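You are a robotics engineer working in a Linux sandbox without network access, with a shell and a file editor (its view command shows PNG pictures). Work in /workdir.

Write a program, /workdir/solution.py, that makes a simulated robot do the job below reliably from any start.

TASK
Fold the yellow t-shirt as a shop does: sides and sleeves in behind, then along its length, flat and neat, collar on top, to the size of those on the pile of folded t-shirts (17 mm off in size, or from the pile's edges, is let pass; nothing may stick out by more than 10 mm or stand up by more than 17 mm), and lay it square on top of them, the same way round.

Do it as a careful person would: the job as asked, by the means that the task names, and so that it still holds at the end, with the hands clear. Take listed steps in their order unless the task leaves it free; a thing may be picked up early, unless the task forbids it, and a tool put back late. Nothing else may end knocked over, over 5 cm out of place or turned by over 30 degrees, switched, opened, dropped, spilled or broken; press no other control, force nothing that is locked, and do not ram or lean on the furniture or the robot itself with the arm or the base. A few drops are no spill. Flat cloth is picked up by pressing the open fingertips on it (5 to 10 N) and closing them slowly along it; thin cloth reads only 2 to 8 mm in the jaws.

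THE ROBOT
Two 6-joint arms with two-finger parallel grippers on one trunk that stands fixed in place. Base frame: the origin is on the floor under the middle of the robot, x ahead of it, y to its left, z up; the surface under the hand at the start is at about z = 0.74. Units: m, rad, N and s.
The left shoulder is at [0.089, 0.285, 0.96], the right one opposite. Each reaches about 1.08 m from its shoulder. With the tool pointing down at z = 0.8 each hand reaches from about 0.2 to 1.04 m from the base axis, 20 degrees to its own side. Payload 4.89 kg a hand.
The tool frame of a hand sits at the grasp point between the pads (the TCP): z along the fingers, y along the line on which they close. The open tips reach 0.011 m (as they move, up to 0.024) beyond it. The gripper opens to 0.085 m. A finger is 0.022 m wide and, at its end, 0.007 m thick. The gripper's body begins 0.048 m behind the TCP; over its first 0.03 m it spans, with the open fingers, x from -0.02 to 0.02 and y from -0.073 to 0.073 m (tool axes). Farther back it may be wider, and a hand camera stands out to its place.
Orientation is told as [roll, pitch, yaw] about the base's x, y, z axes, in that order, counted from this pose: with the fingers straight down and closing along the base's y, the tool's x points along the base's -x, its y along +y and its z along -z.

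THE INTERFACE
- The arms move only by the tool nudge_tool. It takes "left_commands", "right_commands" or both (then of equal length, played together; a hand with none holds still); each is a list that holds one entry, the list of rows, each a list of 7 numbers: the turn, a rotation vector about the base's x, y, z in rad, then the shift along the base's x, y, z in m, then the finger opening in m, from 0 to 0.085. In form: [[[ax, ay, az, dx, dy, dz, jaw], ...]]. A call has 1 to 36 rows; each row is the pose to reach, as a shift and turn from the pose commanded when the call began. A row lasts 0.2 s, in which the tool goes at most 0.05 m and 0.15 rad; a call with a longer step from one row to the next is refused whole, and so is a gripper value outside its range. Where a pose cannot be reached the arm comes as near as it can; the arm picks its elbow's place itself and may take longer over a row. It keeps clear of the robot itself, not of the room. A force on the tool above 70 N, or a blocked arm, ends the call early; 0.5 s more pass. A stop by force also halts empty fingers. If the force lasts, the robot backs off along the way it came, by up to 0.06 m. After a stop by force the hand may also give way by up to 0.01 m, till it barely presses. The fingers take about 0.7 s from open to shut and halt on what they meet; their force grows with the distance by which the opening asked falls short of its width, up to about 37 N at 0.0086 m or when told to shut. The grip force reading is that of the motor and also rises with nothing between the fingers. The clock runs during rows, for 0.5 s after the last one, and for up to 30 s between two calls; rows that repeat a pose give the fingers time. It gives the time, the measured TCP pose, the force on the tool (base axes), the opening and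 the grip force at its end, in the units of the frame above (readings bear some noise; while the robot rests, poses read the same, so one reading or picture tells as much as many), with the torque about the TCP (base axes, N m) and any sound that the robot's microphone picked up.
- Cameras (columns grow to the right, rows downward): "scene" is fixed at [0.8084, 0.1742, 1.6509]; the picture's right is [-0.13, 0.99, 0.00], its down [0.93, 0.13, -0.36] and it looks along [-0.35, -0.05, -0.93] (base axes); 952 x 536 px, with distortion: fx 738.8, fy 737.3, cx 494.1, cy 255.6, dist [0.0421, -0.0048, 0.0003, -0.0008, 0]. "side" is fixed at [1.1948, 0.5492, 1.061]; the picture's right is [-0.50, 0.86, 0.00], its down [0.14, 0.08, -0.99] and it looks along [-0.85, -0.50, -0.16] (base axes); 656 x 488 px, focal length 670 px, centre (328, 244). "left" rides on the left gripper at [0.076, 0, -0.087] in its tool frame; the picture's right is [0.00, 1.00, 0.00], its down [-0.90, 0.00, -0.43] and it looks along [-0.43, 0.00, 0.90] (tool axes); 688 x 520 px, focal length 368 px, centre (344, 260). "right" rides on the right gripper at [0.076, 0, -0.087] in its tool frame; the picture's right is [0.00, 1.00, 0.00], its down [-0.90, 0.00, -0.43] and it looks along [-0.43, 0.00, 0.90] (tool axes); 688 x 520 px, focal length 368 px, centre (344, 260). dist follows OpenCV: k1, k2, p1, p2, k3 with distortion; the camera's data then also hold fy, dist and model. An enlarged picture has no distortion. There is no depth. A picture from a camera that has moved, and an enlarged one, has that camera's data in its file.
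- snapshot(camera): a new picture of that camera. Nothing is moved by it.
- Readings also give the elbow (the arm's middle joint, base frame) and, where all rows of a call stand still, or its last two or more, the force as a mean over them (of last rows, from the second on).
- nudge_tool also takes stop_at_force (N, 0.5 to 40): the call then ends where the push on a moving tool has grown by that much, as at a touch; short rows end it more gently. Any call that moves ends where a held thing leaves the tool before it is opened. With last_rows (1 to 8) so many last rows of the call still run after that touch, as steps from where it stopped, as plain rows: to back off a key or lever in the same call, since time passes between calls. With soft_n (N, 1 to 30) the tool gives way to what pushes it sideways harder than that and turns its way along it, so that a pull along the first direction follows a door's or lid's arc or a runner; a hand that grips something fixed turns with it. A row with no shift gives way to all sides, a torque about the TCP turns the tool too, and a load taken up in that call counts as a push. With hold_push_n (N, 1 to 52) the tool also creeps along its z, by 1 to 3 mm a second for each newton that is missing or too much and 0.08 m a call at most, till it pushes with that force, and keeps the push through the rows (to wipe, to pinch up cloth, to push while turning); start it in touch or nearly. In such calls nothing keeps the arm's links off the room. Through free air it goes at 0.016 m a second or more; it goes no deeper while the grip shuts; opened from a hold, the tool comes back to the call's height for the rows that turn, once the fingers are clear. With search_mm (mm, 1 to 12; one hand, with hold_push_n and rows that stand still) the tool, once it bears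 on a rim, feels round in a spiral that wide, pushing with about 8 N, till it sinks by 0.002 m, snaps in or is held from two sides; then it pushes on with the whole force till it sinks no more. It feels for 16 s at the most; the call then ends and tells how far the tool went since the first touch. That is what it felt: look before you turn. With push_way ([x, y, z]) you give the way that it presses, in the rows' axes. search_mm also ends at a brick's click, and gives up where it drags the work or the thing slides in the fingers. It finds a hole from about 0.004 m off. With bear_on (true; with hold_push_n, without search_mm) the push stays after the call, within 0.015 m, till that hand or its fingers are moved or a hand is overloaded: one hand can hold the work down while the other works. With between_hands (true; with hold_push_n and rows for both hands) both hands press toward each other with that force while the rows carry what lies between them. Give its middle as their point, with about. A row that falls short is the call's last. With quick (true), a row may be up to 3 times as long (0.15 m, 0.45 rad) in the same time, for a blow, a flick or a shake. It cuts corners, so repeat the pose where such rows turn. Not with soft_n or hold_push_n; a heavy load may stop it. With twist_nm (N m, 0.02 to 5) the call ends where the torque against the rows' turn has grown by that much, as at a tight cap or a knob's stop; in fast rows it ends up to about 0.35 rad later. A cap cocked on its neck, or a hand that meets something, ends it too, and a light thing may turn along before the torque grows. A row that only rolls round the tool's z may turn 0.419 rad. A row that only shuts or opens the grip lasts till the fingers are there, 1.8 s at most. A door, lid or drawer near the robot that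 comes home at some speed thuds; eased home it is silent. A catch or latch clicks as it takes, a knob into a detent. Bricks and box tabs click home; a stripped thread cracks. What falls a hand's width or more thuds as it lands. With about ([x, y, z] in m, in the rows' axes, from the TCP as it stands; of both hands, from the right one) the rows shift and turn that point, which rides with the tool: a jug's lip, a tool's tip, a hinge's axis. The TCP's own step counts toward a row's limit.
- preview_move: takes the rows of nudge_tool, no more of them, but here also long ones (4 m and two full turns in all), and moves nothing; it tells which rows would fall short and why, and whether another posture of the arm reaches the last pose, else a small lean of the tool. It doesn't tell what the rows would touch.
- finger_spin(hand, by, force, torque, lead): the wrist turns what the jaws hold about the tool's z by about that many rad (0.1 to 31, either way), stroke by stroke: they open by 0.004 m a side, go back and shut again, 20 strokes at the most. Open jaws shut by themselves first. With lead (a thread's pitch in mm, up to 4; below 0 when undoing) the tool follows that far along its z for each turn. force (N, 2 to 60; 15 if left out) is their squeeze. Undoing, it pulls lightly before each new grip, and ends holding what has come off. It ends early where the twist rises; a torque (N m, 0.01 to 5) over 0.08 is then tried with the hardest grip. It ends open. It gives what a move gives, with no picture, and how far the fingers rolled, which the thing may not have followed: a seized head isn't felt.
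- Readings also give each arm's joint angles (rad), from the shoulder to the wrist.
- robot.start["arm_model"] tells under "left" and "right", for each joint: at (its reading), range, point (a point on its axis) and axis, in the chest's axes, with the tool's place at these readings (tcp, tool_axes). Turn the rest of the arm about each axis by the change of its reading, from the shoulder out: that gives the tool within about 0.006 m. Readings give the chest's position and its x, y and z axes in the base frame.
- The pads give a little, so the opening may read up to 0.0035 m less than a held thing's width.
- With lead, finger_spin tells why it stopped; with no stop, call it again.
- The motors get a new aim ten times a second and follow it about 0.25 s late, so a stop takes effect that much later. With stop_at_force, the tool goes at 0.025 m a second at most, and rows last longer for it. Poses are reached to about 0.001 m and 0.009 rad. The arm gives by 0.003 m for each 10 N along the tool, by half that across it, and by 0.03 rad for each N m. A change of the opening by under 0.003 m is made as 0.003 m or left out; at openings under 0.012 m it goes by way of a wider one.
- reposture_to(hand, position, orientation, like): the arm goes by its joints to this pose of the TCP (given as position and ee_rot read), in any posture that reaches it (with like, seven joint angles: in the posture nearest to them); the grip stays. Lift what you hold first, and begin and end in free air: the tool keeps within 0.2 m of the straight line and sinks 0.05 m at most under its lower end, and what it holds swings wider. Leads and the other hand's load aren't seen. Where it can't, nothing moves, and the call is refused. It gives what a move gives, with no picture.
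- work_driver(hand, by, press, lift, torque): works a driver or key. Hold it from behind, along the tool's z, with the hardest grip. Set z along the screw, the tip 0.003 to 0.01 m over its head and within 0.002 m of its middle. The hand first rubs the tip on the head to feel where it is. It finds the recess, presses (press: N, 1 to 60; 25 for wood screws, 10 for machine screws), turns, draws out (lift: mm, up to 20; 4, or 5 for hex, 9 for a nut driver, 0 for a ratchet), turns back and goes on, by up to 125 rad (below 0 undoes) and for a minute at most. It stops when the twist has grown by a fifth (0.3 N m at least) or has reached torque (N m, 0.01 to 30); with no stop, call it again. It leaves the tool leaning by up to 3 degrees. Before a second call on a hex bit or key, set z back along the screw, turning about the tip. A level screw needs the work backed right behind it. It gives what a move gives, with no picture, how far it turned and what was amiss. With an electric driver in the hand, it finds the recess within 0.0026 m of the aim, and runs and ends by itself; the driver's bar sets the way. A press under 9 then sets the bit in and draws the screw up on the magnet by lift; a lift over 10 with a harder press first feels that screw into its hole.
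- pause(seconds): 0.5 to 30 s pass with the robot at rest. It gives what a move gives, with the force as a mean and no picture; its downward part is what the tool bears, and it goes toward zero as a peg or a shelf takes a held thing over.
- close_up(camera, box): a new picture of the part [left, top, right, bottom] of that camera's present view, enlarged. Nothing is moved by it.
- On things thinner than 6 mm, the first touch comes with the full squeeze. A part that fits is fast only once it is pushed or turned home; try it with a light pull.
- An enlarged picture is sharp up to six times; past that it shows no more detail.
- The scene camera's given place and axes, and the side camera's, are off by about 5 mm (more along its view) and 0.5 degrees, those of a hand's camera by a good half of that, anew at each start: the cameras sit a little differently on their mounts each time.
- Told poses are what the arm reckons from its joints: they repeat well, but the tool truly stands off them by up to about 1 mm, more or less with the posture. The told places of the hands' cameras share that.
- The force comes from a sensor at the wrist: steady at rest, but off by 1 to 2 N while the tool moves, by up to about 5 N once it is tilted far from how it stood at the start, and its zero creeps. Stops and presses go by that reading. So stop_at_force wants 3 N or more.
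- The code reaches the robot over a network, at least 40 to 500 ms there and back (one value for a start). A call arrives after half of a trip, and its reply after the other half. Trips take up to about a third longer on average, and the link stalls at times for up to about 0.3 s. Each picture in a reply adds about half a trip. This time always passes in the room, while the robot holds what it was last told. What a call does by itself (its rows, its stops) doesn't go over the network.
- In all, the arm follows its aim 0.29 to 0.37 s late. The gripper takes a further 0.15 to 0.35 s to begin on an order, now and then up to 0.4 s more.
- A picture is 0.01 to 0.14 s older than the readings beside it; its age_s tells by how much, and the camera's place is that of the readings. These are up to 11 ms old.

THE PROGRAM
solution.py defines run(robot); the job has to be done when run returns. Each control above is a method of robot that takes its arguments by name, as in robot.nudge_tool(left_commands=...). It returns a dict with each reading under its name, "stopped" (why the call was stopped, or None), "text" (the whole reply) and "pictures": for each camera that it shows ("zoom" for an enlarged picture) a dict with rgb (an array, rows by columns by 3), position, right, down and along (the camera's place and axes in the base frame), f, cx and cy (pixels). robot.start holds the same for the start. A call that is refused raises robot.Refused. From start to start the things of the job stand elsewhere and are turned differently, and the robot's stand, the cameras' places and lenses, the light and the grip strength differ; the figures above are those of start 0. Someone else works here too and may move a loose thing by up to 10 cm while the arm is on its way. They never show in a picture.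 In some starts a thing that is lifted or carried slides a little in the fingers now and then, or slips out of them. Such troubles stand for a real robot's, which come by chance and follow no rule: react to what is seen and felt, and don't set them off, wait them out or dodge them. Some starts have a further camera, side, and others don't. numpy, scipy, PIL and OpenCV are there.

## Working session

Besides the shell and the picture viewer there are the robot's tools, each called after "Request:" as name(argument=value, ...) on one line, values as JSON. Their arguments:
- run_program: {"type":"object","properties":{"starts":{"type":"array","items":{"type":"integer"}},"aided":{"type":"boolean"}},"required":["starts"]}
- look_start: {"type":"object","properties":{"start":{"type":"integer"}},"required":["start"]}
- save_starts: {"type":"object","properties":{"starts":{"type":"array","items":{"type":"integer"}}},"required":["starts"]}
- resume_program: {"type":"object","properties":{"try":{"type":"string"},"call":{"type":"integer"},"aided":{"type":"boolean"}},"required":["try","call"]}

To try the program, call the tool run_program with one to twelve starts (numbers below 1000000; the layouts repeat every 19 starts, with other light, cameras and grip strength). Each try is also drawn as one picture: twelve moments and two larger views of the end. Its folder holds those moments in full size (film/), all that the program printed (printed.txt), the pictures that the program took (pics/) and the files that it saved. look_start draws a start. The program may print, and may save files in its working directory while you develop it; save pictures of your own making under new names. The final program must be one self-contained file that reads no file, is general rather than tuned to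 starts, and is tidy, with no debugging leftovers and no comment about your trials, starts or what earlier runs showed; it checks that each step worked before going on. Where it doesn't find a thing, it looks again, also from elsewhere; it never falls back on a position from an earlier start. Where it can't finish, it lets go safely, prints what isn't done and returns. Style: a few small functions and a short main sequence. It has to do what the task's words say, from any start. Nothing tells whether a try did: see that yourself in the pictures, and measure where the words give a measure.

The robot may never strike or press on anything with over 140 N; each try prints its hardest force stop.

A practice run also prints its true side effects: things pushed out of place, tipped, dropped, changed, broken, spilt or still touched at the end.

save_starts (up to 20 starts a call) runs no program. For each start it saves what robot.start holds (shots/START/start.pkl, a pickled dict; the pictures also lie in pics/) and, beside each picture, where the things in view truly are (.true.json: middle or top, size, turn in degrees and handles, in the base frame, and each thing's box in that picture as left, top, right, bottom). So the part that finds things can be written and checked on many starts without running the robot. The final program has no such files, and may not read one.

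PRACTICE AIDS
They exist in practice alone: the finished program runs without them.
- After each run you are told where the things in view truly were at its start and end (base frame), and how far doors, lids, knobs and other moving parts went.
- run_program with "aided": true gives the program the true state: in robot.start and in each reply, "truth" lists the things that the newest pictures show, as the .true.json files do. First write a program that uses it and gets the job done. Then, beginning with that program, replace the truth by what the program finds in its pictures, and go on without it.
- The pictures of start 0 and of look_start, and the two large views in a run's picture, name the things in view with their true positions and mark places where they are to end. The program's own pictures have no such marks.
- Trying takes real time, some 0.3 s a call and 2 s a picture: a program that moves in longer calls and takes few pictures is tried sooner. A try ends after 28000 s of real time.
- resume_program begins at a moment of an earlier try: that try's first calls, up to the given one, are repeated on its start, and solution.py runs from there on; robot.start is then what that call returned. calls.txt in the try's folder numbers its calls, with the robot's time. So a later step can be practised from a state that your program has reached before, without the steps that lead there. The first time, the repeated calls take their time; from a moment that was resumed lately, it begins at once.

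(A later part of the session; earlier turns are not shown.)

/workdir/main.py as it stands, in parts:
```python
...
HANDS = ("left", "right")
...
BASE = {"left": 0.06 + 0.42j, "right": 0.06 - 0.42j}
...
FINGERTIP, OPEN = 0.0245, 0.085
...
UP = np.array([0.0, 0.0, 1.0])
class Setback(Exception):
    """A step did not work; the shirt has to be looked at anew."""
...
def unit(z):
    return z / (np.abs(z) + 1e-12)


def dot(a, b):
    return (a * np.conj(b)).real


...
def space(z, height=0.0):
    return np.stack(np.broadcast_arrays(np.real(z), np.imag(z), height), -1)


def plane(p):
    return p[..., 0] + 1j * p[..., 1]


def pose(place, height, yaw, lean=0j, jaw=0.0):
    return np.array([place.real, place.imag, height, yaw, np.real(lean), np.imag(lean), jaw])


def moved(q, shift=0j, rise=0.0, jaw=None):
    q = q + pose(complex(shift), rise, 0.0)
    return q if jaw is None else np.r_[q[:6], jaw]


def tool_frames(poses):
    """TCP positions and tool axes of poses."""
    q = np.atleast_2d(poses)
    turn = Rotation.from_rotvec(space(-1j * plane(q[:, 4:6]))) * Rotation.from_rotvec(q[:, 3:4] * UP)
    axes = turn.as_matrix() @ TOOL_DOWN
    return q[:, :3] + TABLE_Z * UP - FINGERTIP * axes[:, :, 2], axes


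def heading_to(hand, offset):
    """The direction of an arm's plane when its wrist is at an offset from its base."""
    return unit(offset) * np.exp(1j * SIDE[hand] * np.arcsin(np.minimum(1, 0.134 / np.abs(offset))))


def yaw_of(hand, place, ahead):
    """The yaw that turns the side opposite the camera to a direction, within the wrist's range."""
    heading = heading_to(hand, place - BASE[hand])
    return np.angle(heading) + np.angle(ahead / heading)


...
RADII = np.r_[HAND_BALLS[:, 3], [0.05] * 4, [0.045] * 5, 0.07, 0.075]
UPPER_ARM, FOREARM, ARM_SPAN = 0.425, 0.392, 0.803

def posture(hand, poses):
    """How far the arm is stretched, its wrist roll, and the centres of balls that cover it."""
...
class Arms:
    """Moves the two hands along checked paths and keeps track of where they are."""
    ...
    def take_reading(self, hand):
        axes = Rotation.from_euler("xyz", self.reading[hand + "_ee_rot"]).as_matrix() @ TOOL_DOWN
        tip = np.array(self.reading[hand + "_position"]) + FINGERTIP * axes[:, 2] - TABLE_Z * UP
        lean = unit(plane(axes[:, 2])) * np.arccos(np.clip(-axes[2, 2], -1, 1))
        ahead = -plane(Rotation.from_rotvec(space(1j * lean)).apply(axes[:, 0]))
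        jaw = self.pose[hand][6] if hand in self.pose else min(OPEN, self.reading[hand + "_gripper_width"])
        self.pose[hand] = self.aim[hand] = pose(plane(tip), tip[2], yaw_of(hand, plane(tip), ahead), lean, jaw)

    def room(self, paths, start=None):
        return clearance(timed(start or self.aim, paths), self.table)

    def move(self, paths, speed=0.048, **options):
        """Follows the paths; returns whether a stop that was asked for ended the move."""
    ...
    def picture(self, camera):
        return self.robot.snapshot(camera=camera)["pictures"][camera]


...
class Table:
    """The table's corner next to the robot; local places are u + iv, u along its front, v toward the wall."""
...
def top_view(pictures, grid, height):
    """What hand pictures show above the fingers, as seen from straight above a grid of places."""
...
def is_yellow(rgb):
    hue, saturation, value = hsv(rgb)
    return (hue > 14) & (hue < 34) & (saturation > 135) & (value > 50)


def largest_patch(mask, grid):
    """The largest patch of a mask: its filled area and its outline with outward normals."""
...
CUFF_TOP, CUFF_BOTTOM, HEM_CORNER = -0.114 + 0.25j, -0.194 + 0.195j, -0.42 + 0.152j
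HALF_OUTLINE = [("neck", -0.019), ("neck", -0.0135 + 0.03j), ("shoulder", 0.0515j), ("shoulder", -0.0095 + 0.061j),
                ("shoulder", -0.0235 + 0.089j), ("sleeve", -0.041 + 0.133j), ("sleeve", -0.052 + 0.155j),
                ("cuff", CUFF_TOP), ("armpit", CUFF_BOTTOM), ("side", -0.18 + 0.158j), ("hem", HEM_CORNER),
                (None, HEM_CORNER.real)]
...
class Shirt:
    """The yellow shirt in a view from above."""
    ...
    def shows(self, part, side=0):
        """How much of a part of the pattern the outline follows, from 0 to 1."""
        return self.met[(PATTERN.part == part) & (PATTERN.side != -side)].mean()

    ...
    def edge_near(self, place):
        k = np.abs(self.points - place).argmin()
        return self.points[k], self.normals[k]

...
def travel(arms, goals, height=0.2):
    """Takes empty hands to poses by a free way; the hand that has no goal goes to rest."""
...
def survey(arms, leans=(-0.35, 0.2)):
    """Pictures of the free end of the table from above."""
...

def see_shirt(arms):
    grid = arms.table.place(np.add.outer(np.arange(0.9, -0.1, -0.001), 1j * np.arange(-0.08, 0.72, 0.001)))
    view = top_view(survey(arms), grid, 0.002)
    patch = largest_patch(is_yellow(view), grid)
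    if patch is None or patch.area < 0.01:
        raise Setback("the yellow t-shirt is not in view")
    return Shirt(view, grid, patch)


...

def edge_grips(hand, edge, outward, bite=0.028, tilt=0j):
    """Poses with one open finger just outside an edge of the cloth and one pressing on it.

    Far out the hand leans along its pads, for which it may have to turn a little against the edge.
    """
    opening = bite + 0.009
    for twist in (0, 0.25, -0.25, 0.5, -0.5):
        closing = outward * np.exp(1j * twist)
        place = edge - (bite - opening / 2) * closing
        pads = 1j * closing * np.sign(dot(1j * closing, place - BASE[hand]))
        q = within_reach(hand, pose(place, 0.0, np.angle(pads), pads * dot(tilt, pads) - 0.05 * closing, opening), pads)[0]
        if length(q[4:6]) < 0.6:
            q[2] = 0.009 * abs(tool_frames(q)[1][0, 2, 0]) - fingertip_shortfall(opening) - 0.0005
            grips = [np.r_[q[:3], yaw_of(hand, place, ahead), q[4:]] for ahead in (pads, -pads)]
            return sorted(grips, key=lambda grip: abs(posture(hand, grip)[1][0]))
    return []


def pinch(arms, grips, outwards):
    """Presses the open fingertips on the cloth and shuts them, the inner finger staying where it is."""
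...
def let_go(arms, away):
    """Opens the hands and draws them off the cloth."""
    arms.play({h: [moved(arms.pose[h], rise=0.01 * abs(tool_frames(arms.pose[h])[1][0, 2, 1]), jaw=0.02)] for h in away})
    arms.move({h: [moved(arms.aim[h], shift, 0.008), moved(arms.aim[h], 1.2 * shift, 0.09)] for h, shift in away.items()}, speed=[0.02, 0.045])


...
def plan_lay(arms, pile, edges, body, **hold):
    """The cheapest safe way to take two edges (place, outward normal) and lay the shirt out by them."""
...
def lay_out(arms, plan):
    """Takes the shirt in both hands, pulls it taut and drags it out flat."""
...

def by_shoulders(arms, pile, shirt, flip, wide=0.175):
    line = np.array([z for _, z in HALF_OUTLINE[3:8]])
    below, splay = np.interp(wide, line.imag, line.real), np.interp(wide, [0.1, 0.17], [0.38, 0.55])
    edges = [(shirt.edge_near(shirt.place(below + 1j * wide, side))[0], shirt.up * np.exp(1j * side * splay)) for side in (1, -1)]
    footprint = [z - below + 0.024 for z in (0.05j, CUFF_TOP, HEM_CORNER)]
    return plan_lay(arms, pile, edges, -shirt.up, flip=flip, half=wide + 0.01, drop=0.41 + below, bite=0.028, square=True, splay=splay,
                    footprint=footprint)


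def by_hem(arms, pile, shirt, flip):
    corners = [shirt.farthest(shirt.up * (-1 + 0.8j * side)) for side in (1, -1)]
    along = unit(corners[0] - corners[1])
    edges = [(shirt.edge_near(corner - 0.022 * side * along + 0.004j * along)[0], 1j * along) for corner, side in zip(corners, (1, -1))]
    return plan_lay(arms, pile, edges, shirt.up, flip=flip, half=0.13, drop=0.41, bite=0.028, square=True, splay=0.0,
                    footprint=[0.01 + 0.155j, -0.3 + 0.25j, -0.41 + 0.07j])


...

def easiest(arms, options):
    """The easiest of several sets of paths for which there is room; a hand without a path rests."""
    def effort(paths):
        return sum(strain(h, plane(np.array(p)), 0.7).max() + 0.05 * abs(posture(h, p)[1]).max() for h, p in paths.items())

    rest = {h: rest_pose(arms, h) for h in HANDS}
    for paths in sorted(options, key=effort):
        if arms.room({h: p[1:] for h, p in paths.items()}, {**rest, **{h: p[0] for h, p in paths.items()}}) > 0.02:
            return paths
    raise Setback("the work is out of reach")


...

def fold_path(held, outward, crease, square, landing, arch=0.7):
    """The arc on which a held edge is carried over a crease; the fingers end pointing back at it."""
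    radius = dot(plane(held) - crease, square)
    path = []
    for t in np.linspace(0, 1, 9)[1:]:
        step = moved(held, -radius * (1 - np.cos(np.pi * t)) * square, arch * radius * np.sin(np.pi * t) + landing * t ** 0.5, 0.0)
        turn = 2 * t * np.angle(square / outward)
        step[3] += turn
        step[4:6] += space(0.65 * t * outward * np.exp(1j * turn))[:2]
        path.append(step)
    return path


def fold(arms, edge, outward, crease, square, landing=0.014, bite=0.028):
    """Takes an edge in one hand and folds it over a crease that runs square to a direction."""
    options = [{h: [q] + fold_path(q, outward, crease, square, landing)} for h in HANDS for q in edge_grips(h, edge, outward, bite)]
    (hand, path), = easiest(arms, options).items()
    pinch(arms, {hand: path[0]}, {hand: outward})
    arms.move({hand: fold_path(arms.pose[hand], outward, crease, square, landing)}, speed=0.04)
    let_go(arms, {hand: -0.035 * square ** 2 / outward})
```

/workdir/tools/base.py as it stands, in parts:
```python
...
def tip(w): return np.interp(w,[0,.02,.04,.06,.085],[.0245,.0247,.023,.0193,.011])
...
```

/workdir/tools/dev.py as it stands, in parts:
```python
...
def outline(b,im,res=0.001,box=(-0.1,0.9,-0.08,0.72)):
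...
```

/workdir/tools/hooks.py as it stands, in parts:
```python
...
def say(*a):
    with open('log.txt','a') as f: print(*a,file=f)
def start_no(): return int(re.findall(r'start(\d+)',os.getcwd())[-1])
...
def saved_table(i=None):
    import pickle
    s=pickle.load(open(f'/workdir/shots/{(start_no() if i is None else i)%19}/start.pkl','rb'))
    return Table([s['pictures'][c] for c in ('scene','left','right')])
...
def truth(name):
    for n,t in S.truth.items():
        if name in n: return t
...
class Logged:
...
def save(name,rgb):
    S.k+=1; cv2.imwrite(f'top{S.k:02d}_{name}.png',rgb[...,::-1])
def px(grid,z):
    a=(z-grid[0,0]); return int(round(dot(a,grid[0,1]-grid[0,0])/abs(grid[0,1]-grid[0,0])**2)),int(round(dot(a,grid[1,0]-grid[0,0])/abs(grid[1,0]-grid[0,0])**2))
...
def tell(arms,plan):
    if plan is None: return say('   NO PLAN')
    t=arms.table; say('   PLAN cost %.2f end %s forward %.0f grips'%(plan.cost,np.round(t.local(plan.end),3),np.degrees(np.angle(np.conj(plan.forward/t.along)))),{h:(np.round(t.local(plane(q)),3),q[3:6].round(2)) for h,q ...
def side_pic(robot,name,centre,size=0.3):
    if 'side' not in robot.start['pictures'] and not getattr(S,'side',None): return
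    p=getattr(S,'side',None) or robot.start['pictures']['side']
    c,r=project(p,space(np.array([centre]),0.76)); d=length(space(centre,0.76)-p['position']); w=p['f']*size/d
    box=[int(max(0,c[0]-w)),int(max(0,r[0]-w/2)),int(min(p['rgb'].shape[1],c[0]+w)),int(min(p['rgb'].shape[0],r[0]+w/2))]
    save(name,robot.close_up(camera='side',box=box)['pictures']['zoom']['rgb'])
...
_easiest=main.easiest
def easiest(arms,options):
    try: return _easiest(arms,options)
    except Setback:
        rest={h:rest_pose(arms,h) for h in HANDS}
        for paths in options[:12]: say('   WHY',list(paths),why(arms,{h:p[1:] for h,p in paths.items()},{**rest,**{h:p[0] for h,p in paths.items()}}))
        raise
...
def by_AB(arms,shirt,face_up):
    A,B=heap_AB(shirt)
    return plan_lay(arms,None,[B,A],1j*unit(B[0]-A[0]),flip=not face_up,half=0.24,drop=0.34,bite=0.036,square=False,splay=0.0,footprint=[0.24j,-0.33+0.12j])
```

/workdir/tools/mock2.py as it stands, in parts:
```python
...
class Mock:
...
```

```bash
cd /workdir && python3 - <<'EOF'
s=open('main.py').read()
s=s.replace("0.425, 0.392, 0.803","0.425, 0.392, 0.797")
s=s.replace('''def heading_to(hand''','''def pose_at(hand, tip, axes, jaw):
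    """The pose with the fingertips at a point over the table and the tool along given axes."""
    lean = unit(plane(axes[:, 2])) * np.arccos(np.clip(-axes[2, 2], -1, 1))
    ahead = -plane(Rotation.from_rotvec(space(1j * lean)).apply(axes[:, 0]))
    return pose(plane(tip), tip[2], yaw_of(hand, plane(tip), ahead), lean, jaw)


def heading_to(hand''')
s=s.replace('''        lean = unit(plane(axes[:, 2])) * np.arccos(np.clip(-axes[2, 2], -1, 1))
        ahead = -plane(Rotation.from_rotvec(space(1j * lean)).apply(axes[:, 0]))
        jaw = self.pose''','''        jaw = self.pose''')
s=s.replace("self.aim[hand] = pose(plane(tip), tip[2], yaw_of(hand, plane(tip), ahead), lean, jaw)","self.aim[hand] = pose_at(hand, tip, axes, jaw)")
s=s.replace('''    arms.move({h: [moved(arms.aim[h], shift, 0.008), moved(arms.aim[h], 1.2 * shift, 0.09)] for h, shift in away.items()}, speed=[0.02, 0.045])
''','''    ways = [{h: [moved(arms.aim[h], part * shift, 0.008), moved(arms.aim[h], 1.2 * part * shift, 0.09)] for h, shift in away.items()}
            for part in (1, 0.5, 0, -0.5)]
    arms.move(next((way for way in ways if arms.room(way) > 0.015), ways[-1]), speed=[0.02, 0.04])
''')
i=s.index('def by_shoulders'); j=s.index('def by_hem')
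s=s[:i]+'''def by_shoulders(arms, pile, shirt, flip, wide=0.17):
    line, edges = np.array([z for _, z in HALF_OUTLINE[3:8]]), []
    for side in (1, -1):
        out = np.arange(wide, 0.135, -0.005)
        spots = [shirt.place(z, side) for z in np.interp(out, line.imag, line.real) + 1j * out]
        misses = np.array([abs(shirt.edge_near(spot)[0] - spot) for spot in spots])
        edges.append((shirt.edge_near(spots[np.maximum(misses, 0.006).argmin()])[0], shirt.up * np.exp(0.53j * side)))
    return plan_lay(arms, pile, edges, -shirt.up, flip=flip, half=wide + 0.005, drop=0.35, bite=0.028, square=True, splay=0.53,
                    footprint=[z + 0.085 for z in (0.05j, CUFF_TOP, HEM_CORNER)])


'''+s[j:]
s=s.replace('''def see_shirt(arms):
    grid = arms.table.place(np.add.outer(np.arange(0.9, -0.1, -0.001), 1j * np.arange(-0.08, 0.72, 0.001)))
    view = top_view(survey(arms), grid, 0.002)
    patch = largest_patch(is_yellow(view), grid)
    if patch is None or patch.area < 0.01:
        raise Setback("the yellow t-shirt is not in view")
    return Shirt(view, grid, patch)
''','''def see_yellow(arms, height):
    grid = arms.table.place(np.add.outer(np.arange(0.9, -0.1, -0.001), 1j * np.arange(-0.08, 0.72, 0.001)))
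    view = top_view(survey(arms), grid, height)
    patch = largest_patch(is_yellow(view), grid)
    if patch is None or patch.area < 0.01:
        raise Setback("the yellow t-shirt is not in view")
    return view, grid, patch


def see_shirt(arms):
    return Shirt(*see_yellow(arms, 0.002))


class Bundle:
    """The box round something folded; its own places count up (real) and sideways (imaginary) from its centre."""

    def __init__(self, view, grid, patch, up):
        turns = up * np.exp(1j * np.radians(np.arange(-30, 30, 0.25)))
        seen = patch.points / turns[:, None]
        spread = lambda values: np.subtract(*np.percentile(values, [90, 10], axis=1))
        self.up = turns[(spread(seen.real) + 2 * spread(seen.imag)).argmin()]
        points, normals = patch.points / self.up, patch.normals / self.up
        left, right = (np.median(points.imag[side * normals.imag > 0.85]) for side in (1, -1))
        top, bottom = points.real.max(), np.median(points.real[normals.real < -0.85])
        self.centre = self.up * complex(top + bottom, left + right) / 2
        self.length, self.width, self.points = top - bottom, left - right, patch.points
        self.outline = (patch.points - self.centre) / self.up

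    def place(self, local):
        return self.centre + self.up * local

    def edge_toward(self, direction, start=0j):
        """Where a ray from one of its own places leaves the outline."""
        seen = (self.outline - start) / direction
        return self.points[np.where(np.abs(seen.imag) < 0.004, seen.real, -1).argmax()]


def see_bundle(arms, up, height=0.01):
    return Bundle(*see_yellow(arms, height), up)
''')
s=s.replace("def fold_path(held, outward, crease, square, landing, arch=0.7)","def fold_path(held, outward, crease, square, landing, arch=0.8)")
s+='''

def fold_side(arms, shirt, side, half_width):
    square = 1j * side * shirt.up
    k = np.abs(shirt.points - shirt.place(0.45 * CUFF_TOP + 0.55 * CUFF_BOTTOM, side)).argmin()
    facing = shirt.normals[np.arange(k - 12, k + 13) % len(shirt.points)].mean()
    outward = square * np.exp(1j * np.clip(np.angle(facing / square), -0.7, 0.7))
    fold(arms, shirt.points[k], outward, shirt.neck + (half_width + 0.004) * square, square, landing=0.018)


def fold_length(arms, strip, long):
    fold(arms, strip.edge_toward(-1), -strip.up, strip.place(strip.length / 2 - long - 0.01), -strip.up, landing=0.025, bite=0.034)


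# ---------------------------------------------------------------- onto the pile

def carrying(hand, grip, up, place, height, new_up, trail):
    """The pose that has the grip's bundle hang with its front toward new_up, or trail that way by an angle."""
    turn = Rotation.from_rotvec(trail * space(-1j * new_up)) * Rotation.from_rotvec(np.angle(-new_up / up) * UP)
    return pose_at(hand, space(place, height), turn.as_matrix() @ tool_frames(grip)[1][0], 0.0)


def stack_paths(hand, grip, up, pile, long, inset, trail=0.95):
    """Paths that lift a bundle by its fold, swing it over to the pile and lay it down on its other face."""
    hang, start = long - inset, plane(grip)
    end = pile.centre - (pile.length / 2 - inset) * pile.up
    begin = end + (hang + 0.02) * pile.up
    lifted = moved(grip, 0.6 * hang * up, hang + 0.03, 0.0)
    lift = [moved(grip, 0.1 * hang * up, 0.3 * hang, 0.0), lifted]
    lay = [carrying(hand, grip, up, end + along * pile.up, pile.height + high, pile.up, trail * part) for along, high, part in (
        (hang + 0.02, hang + 0.04, 0.0), (hang + 0.015, hang - 0.005, 0.1), (0.62 * hang, 0.55 * hang, 0.5), (0.2 * hang, 0.06, 0.85), (0.0, 0.02, 1.0))]
    return lift + [moved(lifted, rise=pile.height + 0.01), lay[0]], lay[1:]


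def stack(arms, bundle, pile, bite=0.04, trail=0.95):
    edge, options = bundle.edge_toward(-1), []
    for h, lean in product(HANDS, (0, 0.25, -0.25, 0.5, -0.5)):
        for q in edge_grips(h, edge, -bundle.up, bite, 1j * lean * bundle.up, gap=0.012):
            held = moved(q, (bite + 0.012) / 2 * bundle.up, jaw=0.0)
            lift, lay = stack_paths(h, held, bundle.up, pile, bundle.length, bite, trail)
            stretch = max(0.0, posture(h, lay)[0].max() - ARM_SPAN)
            options.append((abs(lean) + 10 * stretch, {h: [q] + lift + lay}))
    (hand, path), = easiest(arms, [paths for _, paths in options], [cost for cost, _ in options]).items()
    pinch(arms, {hand: path[0]}, {hand: -bundle.up})
    arms.move({hand: path[1:5]}, 0.04)
    arms.move({hand: path[5:]}, 0.03)
    let_go(arms, {hand: -0.05 * pile.up})
'''
s=s.replace('''def easiest(arms, options):''','''def easiest(arms, options, costs=0):''')
s=s.replace("    for paths in sorted(options, key=effort):\n","    for paths in (options[k] for k in np.argsort(np.add([effort(paths) for paths in options], costs))):\n")
s=s.replace("def edge_grips(hand, edge, outward, bite=0.028, tilt=0j):","def edge_grips(hand, edge, outward, bite=0.028, tilt=0j, gap=0.009):").replace("opening = bite + 0.009","opening = bite + gap")
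open('main.py','w').write(s)
h=open('tools/hooks.py').read()
h=h.replace("def easiest(arms,options):\n    try: return _easiest(arms,options)","def easiest(arms,options,costs=0):\n    try: return _easiest(arms,options,costs)")
h+='''
_binit=Bundle.__init__
def binit(s,view,grid,patch,up):
    _binit(s,view,grid,patch,up); im=view.copy()
    c=[px(grid,s.place(a*s.length/2+1j*b*s.width/2)) for a,b in ((1,1),(1,-1),(-1,-1),(-1,1))]
    for q in c: cv2.circle(im,q,3,(255,0,0),-1)
    x,y=px(grid,s.centre); im=np.pad(im,((260,260),(260,260),(0,0)))[y:y+520,x:x+520]
    save('bundle',im); say('   BUNDLE %.3f x %.3f'%(s.length,s.width),'extent',np.round([s.outline.real.min(),s.outline.imag.min(),s.outline.imag.max()],3))
Bundle.__init__=binit
def true_pile(table):
    b=truth('blue'); up=1j*np.exp(1j*np.radians(b['yaw'])); up*=np.sign(dot(up,table.back))
    return SimpleNamespace(centre=complex(*b['centre'][:2]),up=up,length=0.229,width=0.189,height=0.042)
def look_at(arms,hand,place,name,high=0.30):
    way=unit(place-BASE[hand]); q=pose(place+0.06*way,high,np.angle(way),-0.0*way,OPEN)
    q=pose(place-0.0*way,high,np.angle(way),0.05*way,OPEN)
    travel(arms,{hand:q},0.2); p=arms.picture(hand); save(name,p['rgb']); return p
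'''
open('tools/hooks.py','w').write(h)
EOF
cat > solution.py <<'EOF'
import sys; sys.path.insert(0,'/workdir/tools')
from hooks import *
V={0:(True,.17),19:(True,.16),38:(False,.17),1:(True,.17),14:(True,.165),15:(False,.17)}
def run(robot):
    robot=Logged(robot); up,wide=V[start_no()]
    arms=Arms(robot,Table([robot.start['pictures'][c] for c in ('scene','left','right')]))
    pile=true_pile(arms.table)
    try:
        plan=by_AB(arms,see_shirt(arms),up); tell(arms,plan); lay_out(arms,plan)
        for k in range(4):
            shirt=see_shirt(arms)
            if k and not shirt.face_up and shirt.area>0.125 and min(shirt.shows('neck',s) for s in (1,-1))>0.5: break
            if k==3: return
            plan=by_shoulders(arms,None,shirt,True,wide); tell(arms,plan)
            if plan is None: return
            lay_out(arms,plan)
        for side in (1,-1):
            fold_side(arms,shirt,side,0.0945); strip=see_bundle(arms,shirt.up)
        side_pic(robot,'side',strip.centre)
        fold_length(arms,strip,0.232); bundle=see_bundle(arms,strip.up,0.015); side_pic(robot,'side',bundle.centre,0.2)
        look_at(arms,'left',pile.centre,'pile')
        stack(arms,bundle,pile)
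        look_at(arms,'left',pile.centre,'pile'); side_pic(robot,'side',pile.centre,0.2)
    except Setback as e:
        say('SETBACK',e,arms.reading['text'])
        if any(arms.pose[h][6]==0 for h in HANDS): let_go(arms,{h:0j for h in HANDS})
        see_shirt(arms)
EOF
ls runs/017_start38/pics/*right.png; python3 - <<'EOF'
import sys; sys.path[:0]=['/workdir/tools','/workdir']
import os; os.makedirs('/tmp/runs/999_start0',exist_ok=True); os.chdir('/tmp/runs/999_start0')
from hooks import *
import mock2
m=mock2.Mock(0,['/workdir/runs/017_start38/pics/%s'%f for f in sorted(os.listdir('/workdir/runs/017_start38/pics')) if f.endswith('right.png')][-2:])
open('log.txt','w')
r=Logged(m); arms=Arms(r,saved_table(0)); pile=true_pile(arms.table)
sh=see_shirt(arms)
for side in (1,-1): fold_side(arms,sh,side,.0945)
def box(c,up,L,W):
    b=Bundle.__new__(Bundle); b.centre,b.up,b.length,b.width=c,up,L,W
    t=np.linspace(-1,1,200); b.outline=np.r_[t*L/2+.5j*W,t*L/2-.5j*W,L/2+.5j*W*t,-L/2+.5j*W*t]; b.points=b.place(b.outline); return b
fold_length(arms,box(sh.place(-0.21),sh.up,.42,.189),.232)
look_at(arms,'left',pile.centre,'pile')
stack(arms,box(sh.place(-0.116),sh.up,.232,.189),pile)
print(open('log.txt').read()[-3000:])
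EOF
```

```text
runs/017_start38/pics/000_right.png
runs/017_start38/pics/002_right.png
runs/017_start38/pics/004_right.png
runs/017_start38/pics/019_right.png
runs/017_start38/pics/021_right.png
runs/017_start38/pics/035_right.png
runs/017_start38/pics/037_right.png
runs/017_start38/pics/050_right.png
runs/017_start38/pics/052_right.png
.59, 0.65), 'cuff': (0.86, 0.86), 'armpit': (0.85, 0.19), 'side': (0.94, 0.72), 'hem': (0.02, 0.29)}
[5 t=7.5 w=1] travel<pinch<fold | l [0.829, 0.1091, 0.8727] F[0.0, 0.0, 0.0] j0.037 | r [0.4066, -0.6571, 1.0845] F[0.0, 0.0, 0.0] j0.085 
[6 t=9.2 w=1] pinch<fold<fold_side | l [0.829, 0.1091, 0.7627] F[0.0, 0.0, 0.0] j0.037 
[7 t=11.1 w=1] pinch<fold<fold_side | l [0.8295, 0.0906, 0.764] F[0.0, 0.0, 0.0] j0.004 
[8 t=13.8 w=1] fold<fold_side<<module> | l [0.7231, -0.08, 0.7773] F[0.0, 0.0, 0.0] j0.004 
[9 t=14.7 w=1] let_go<fold<fold_side | l [0.7231, -0.08, 0.7832] F[0.0, 0.0, 0.0] j0.02 
[10 t=16.2 w=1] let_go<fold<fold_side | l [0.6864, -0.1003, 0.8732] F[0.0, 0.0, 0.0] j0.02 
[11 t=20.7 w=1] travel<pinch<fold | l [0.4066, 0.6571, 1.0845] F[0.0, 0.0, 0.0] j0.085 | r [0.6183, -0.2569, 0.8727] F[0.0, 0.0, 0.0] j0.037 
[12 t=22.4 w=1] pinch<fold<fold_side | r [0.6183, -0.2569, 0.7627] F[0.0, 0.0, 0.0] j0.037 
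[13 t=24.3 w=1] pinch<fold<fold_side | r [0.6351, -0.2491, 0.764] F[0.0, 0.0, 0.0] j0.004 
[14 t=27.2 w=1] fold<fold_side<<module> | r [0.7312, -0.0635, 0.7772] F[0.0, 0.0, 0.0] j0.004 
[15 t=28.1 w=1] let_go<fold<fold_side | r [0.7312, -0.0635, 0.7831] F[0.0, 0.0, 0.0] j0.02 
[16 t=29.6 w=1] let_go<fold<fold_side | r [0.7271, -0.0217, 0.8731] F[0.0, 0.0, 0.0] j0.02 
[17 t=33.7 w=1] travel<pinch<fold | l [0.5005, 0.0518, 0.8719] F[0.0, 0.0, 0.0] j0.043000000000000003 | r [0.4066, -0.6571, 1.0845] F[0.0, 0.0, 0.0] j0.085 
[18 t=35.4 w=1] pinch<fold<fold_length | l [0.5005, 0.0518, 0.7619] F[0.0, 0.0, 0.0] j0.043000000000000003 
[19 t=37.3 w=1] pinch<fold<fold_length | l [0.5191, 0.0411, 0.764] F[0.0, 0.0, 0.0] j0.004 
[20 t=40.2 w=1] fold<fold_length<<module> | l [0.7728, -0.1021, 0.7889] F[0.0, 0.0, 0.0] j0.004 
[21 t=41.1 w=1] let_go<fold<fold_length | l [0.7728, -0.1021, 0.7897] F[0.0, 0.0, 0.0] j0.02 
[22 t=42.6 w=1] let_go<fold<fold_length | l [0.8054, -0.1201, 0.8796] F[0.0, 0.0, 0.0] j0.02 
[23 t=45.5 w=1] travel<look_at<<module> | l [0.9266, 0.2608, 1.0641] F[0.0, 0.0, 0.0] j0.085 | r [0.4066, -0.6571, 1.0845] F[0.0, 0.0, 0.0] j0.085 
[24] snapshot {'camera': 'left'} look_at<<module>
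      K [[0.696, 0.046, 0.741], [0.706, 0.113, 0.741], [0.712, 0.154, 0.745], [0.691, -0.036, 0.741]] n [0.759, 0.152, 0.741] top 0.813 open 0.24 size None
[25 t=49.2 w=1] travel<pinch<stack | l [0.6709, -0.0321, 0.8716] F[0.0, 0.0, 0.0] j0.052000000000000005 | r [0.4066, -0.6571, 1.0845] F[0.0, 0.0, 0.0] j0.085 
[26 t=50.9 w=1] pinch<stack<<module> | l [0.6709, -0.0321, 0.7616] F[0.0, 0.0, 0.0] j0.052000000000000005 
[27 t=52.8 w=1] pinch<stack<<module> | l [0.6934, -0.0449, 0.7653] F[0.0, 0.0, 0.0] j0.004 
[28 t=59.3 w=1] stack<<module> | l [1.0095, 0.1531, 1.0321] F[0.0, 0.0, 0.0] j0.004 
[29 t=62.2 w=1] stack<<module> | l [0.8602, 0.3188, 0.8154] F[0.0, 0.0, 0.0] j0.004 
[30 t=63.1 w=1] let_go<stack<<module> | l [0.8602, 0.3188, 0.8233] F[0.0, 0.0, 0.0] j0.02 
[31 t=64.8 w=1] let_go<stack<<module> | l [0.8192, 0.3626, 0.9133] F[0.0, 0.0, 0.0] j0.02 
```

```bash
cd /workdir; ls; ls runs | tail -20; cat solution.py; wc -l main.py tools/*.py
```

```text
__pycache__
main.py
pics
runs
shots
solution.py
start0
tools
viz
008_start3
009_start3
010_start3
011_start0
011_start1
011_start3
011_start4
011_start5
011_start6
012_start0
013_start0
014_start0
015_start0
016_start0
017_start0
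017_start19
017_start22
017_start3
017_start38
017_start41
import sys; sys.path.insert(0,'/workdir/tools')
from hooks import *
V={0:(True,.17),19:(True,.16),38:(False,.17),1:(True,.17),14:(True,.165),15:(False,.17)}
def run(robot):
    robot=Logged(robot); up,wide=V[start_no()]
    arms=Arms(robot,Table([robot.start['pictures'][c] for c in ('scene','left','right')]))
    pile=true_pile(arms.table)
    try:
        plan=by_AB(arms,see_shirt(arms),up); tell(arms,plan); lay_out(arms,plan)
        for k in range(4):
            shirt=see_shirt(arms)
            if k and not shirt.face_up and shirt.area>0.125 and min(shirt.shows('neck',s) for s in (1,-1))>0.5: break
            if k==3: return
            plan=by_shoulders(arms,None,shirt,True,wide); tell(arms,plan)
            if plan is None: return
            lay_out(arms,plan)
        for side in (1,-1):
            fold_side(arms,shirt,side,0.0945); strip=see_bundle(arms,shirt.up)
        side_pic(robot,'side',strip.centre)
        fold_length(arms,strip,0.232); bundle=see_bundle(arms,strip.up,0.015); side_pic(robot,'side',bundle.centre,0.2)
        look_at(arms,'left',pile.centre,'pile')
        stack(arms,bundle,pile)
        look_at(arms,'left',pile.centre,'pile'); side_pic(robot,'side',pile.centre,0.2)
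    except Setback as e:
        say('SETBACK',e,arms.reading['text'])
        if any(arms.pose[h][6]==0 for h in HANDS): let_go(arms,{h:0j for h in HANDS})
        see_shirt(arms)
  741 main.py
  159 tools/base.py
   69 tools/dev.py
   40 tools/fit.py
   29 tools/geo.py
   11 tools/grid.py
  108 tools/hooks.py
   10 tools/mk.py
   36 tools/mock.py
   34 tools/mock2.py
   20 tools/osheet.py
   16 tools/piles.py
   21 tools/sheet.py
   17 tools/t_fit.py
   32 tools/table.py
    9 tools/tops.py
 1352 total
```

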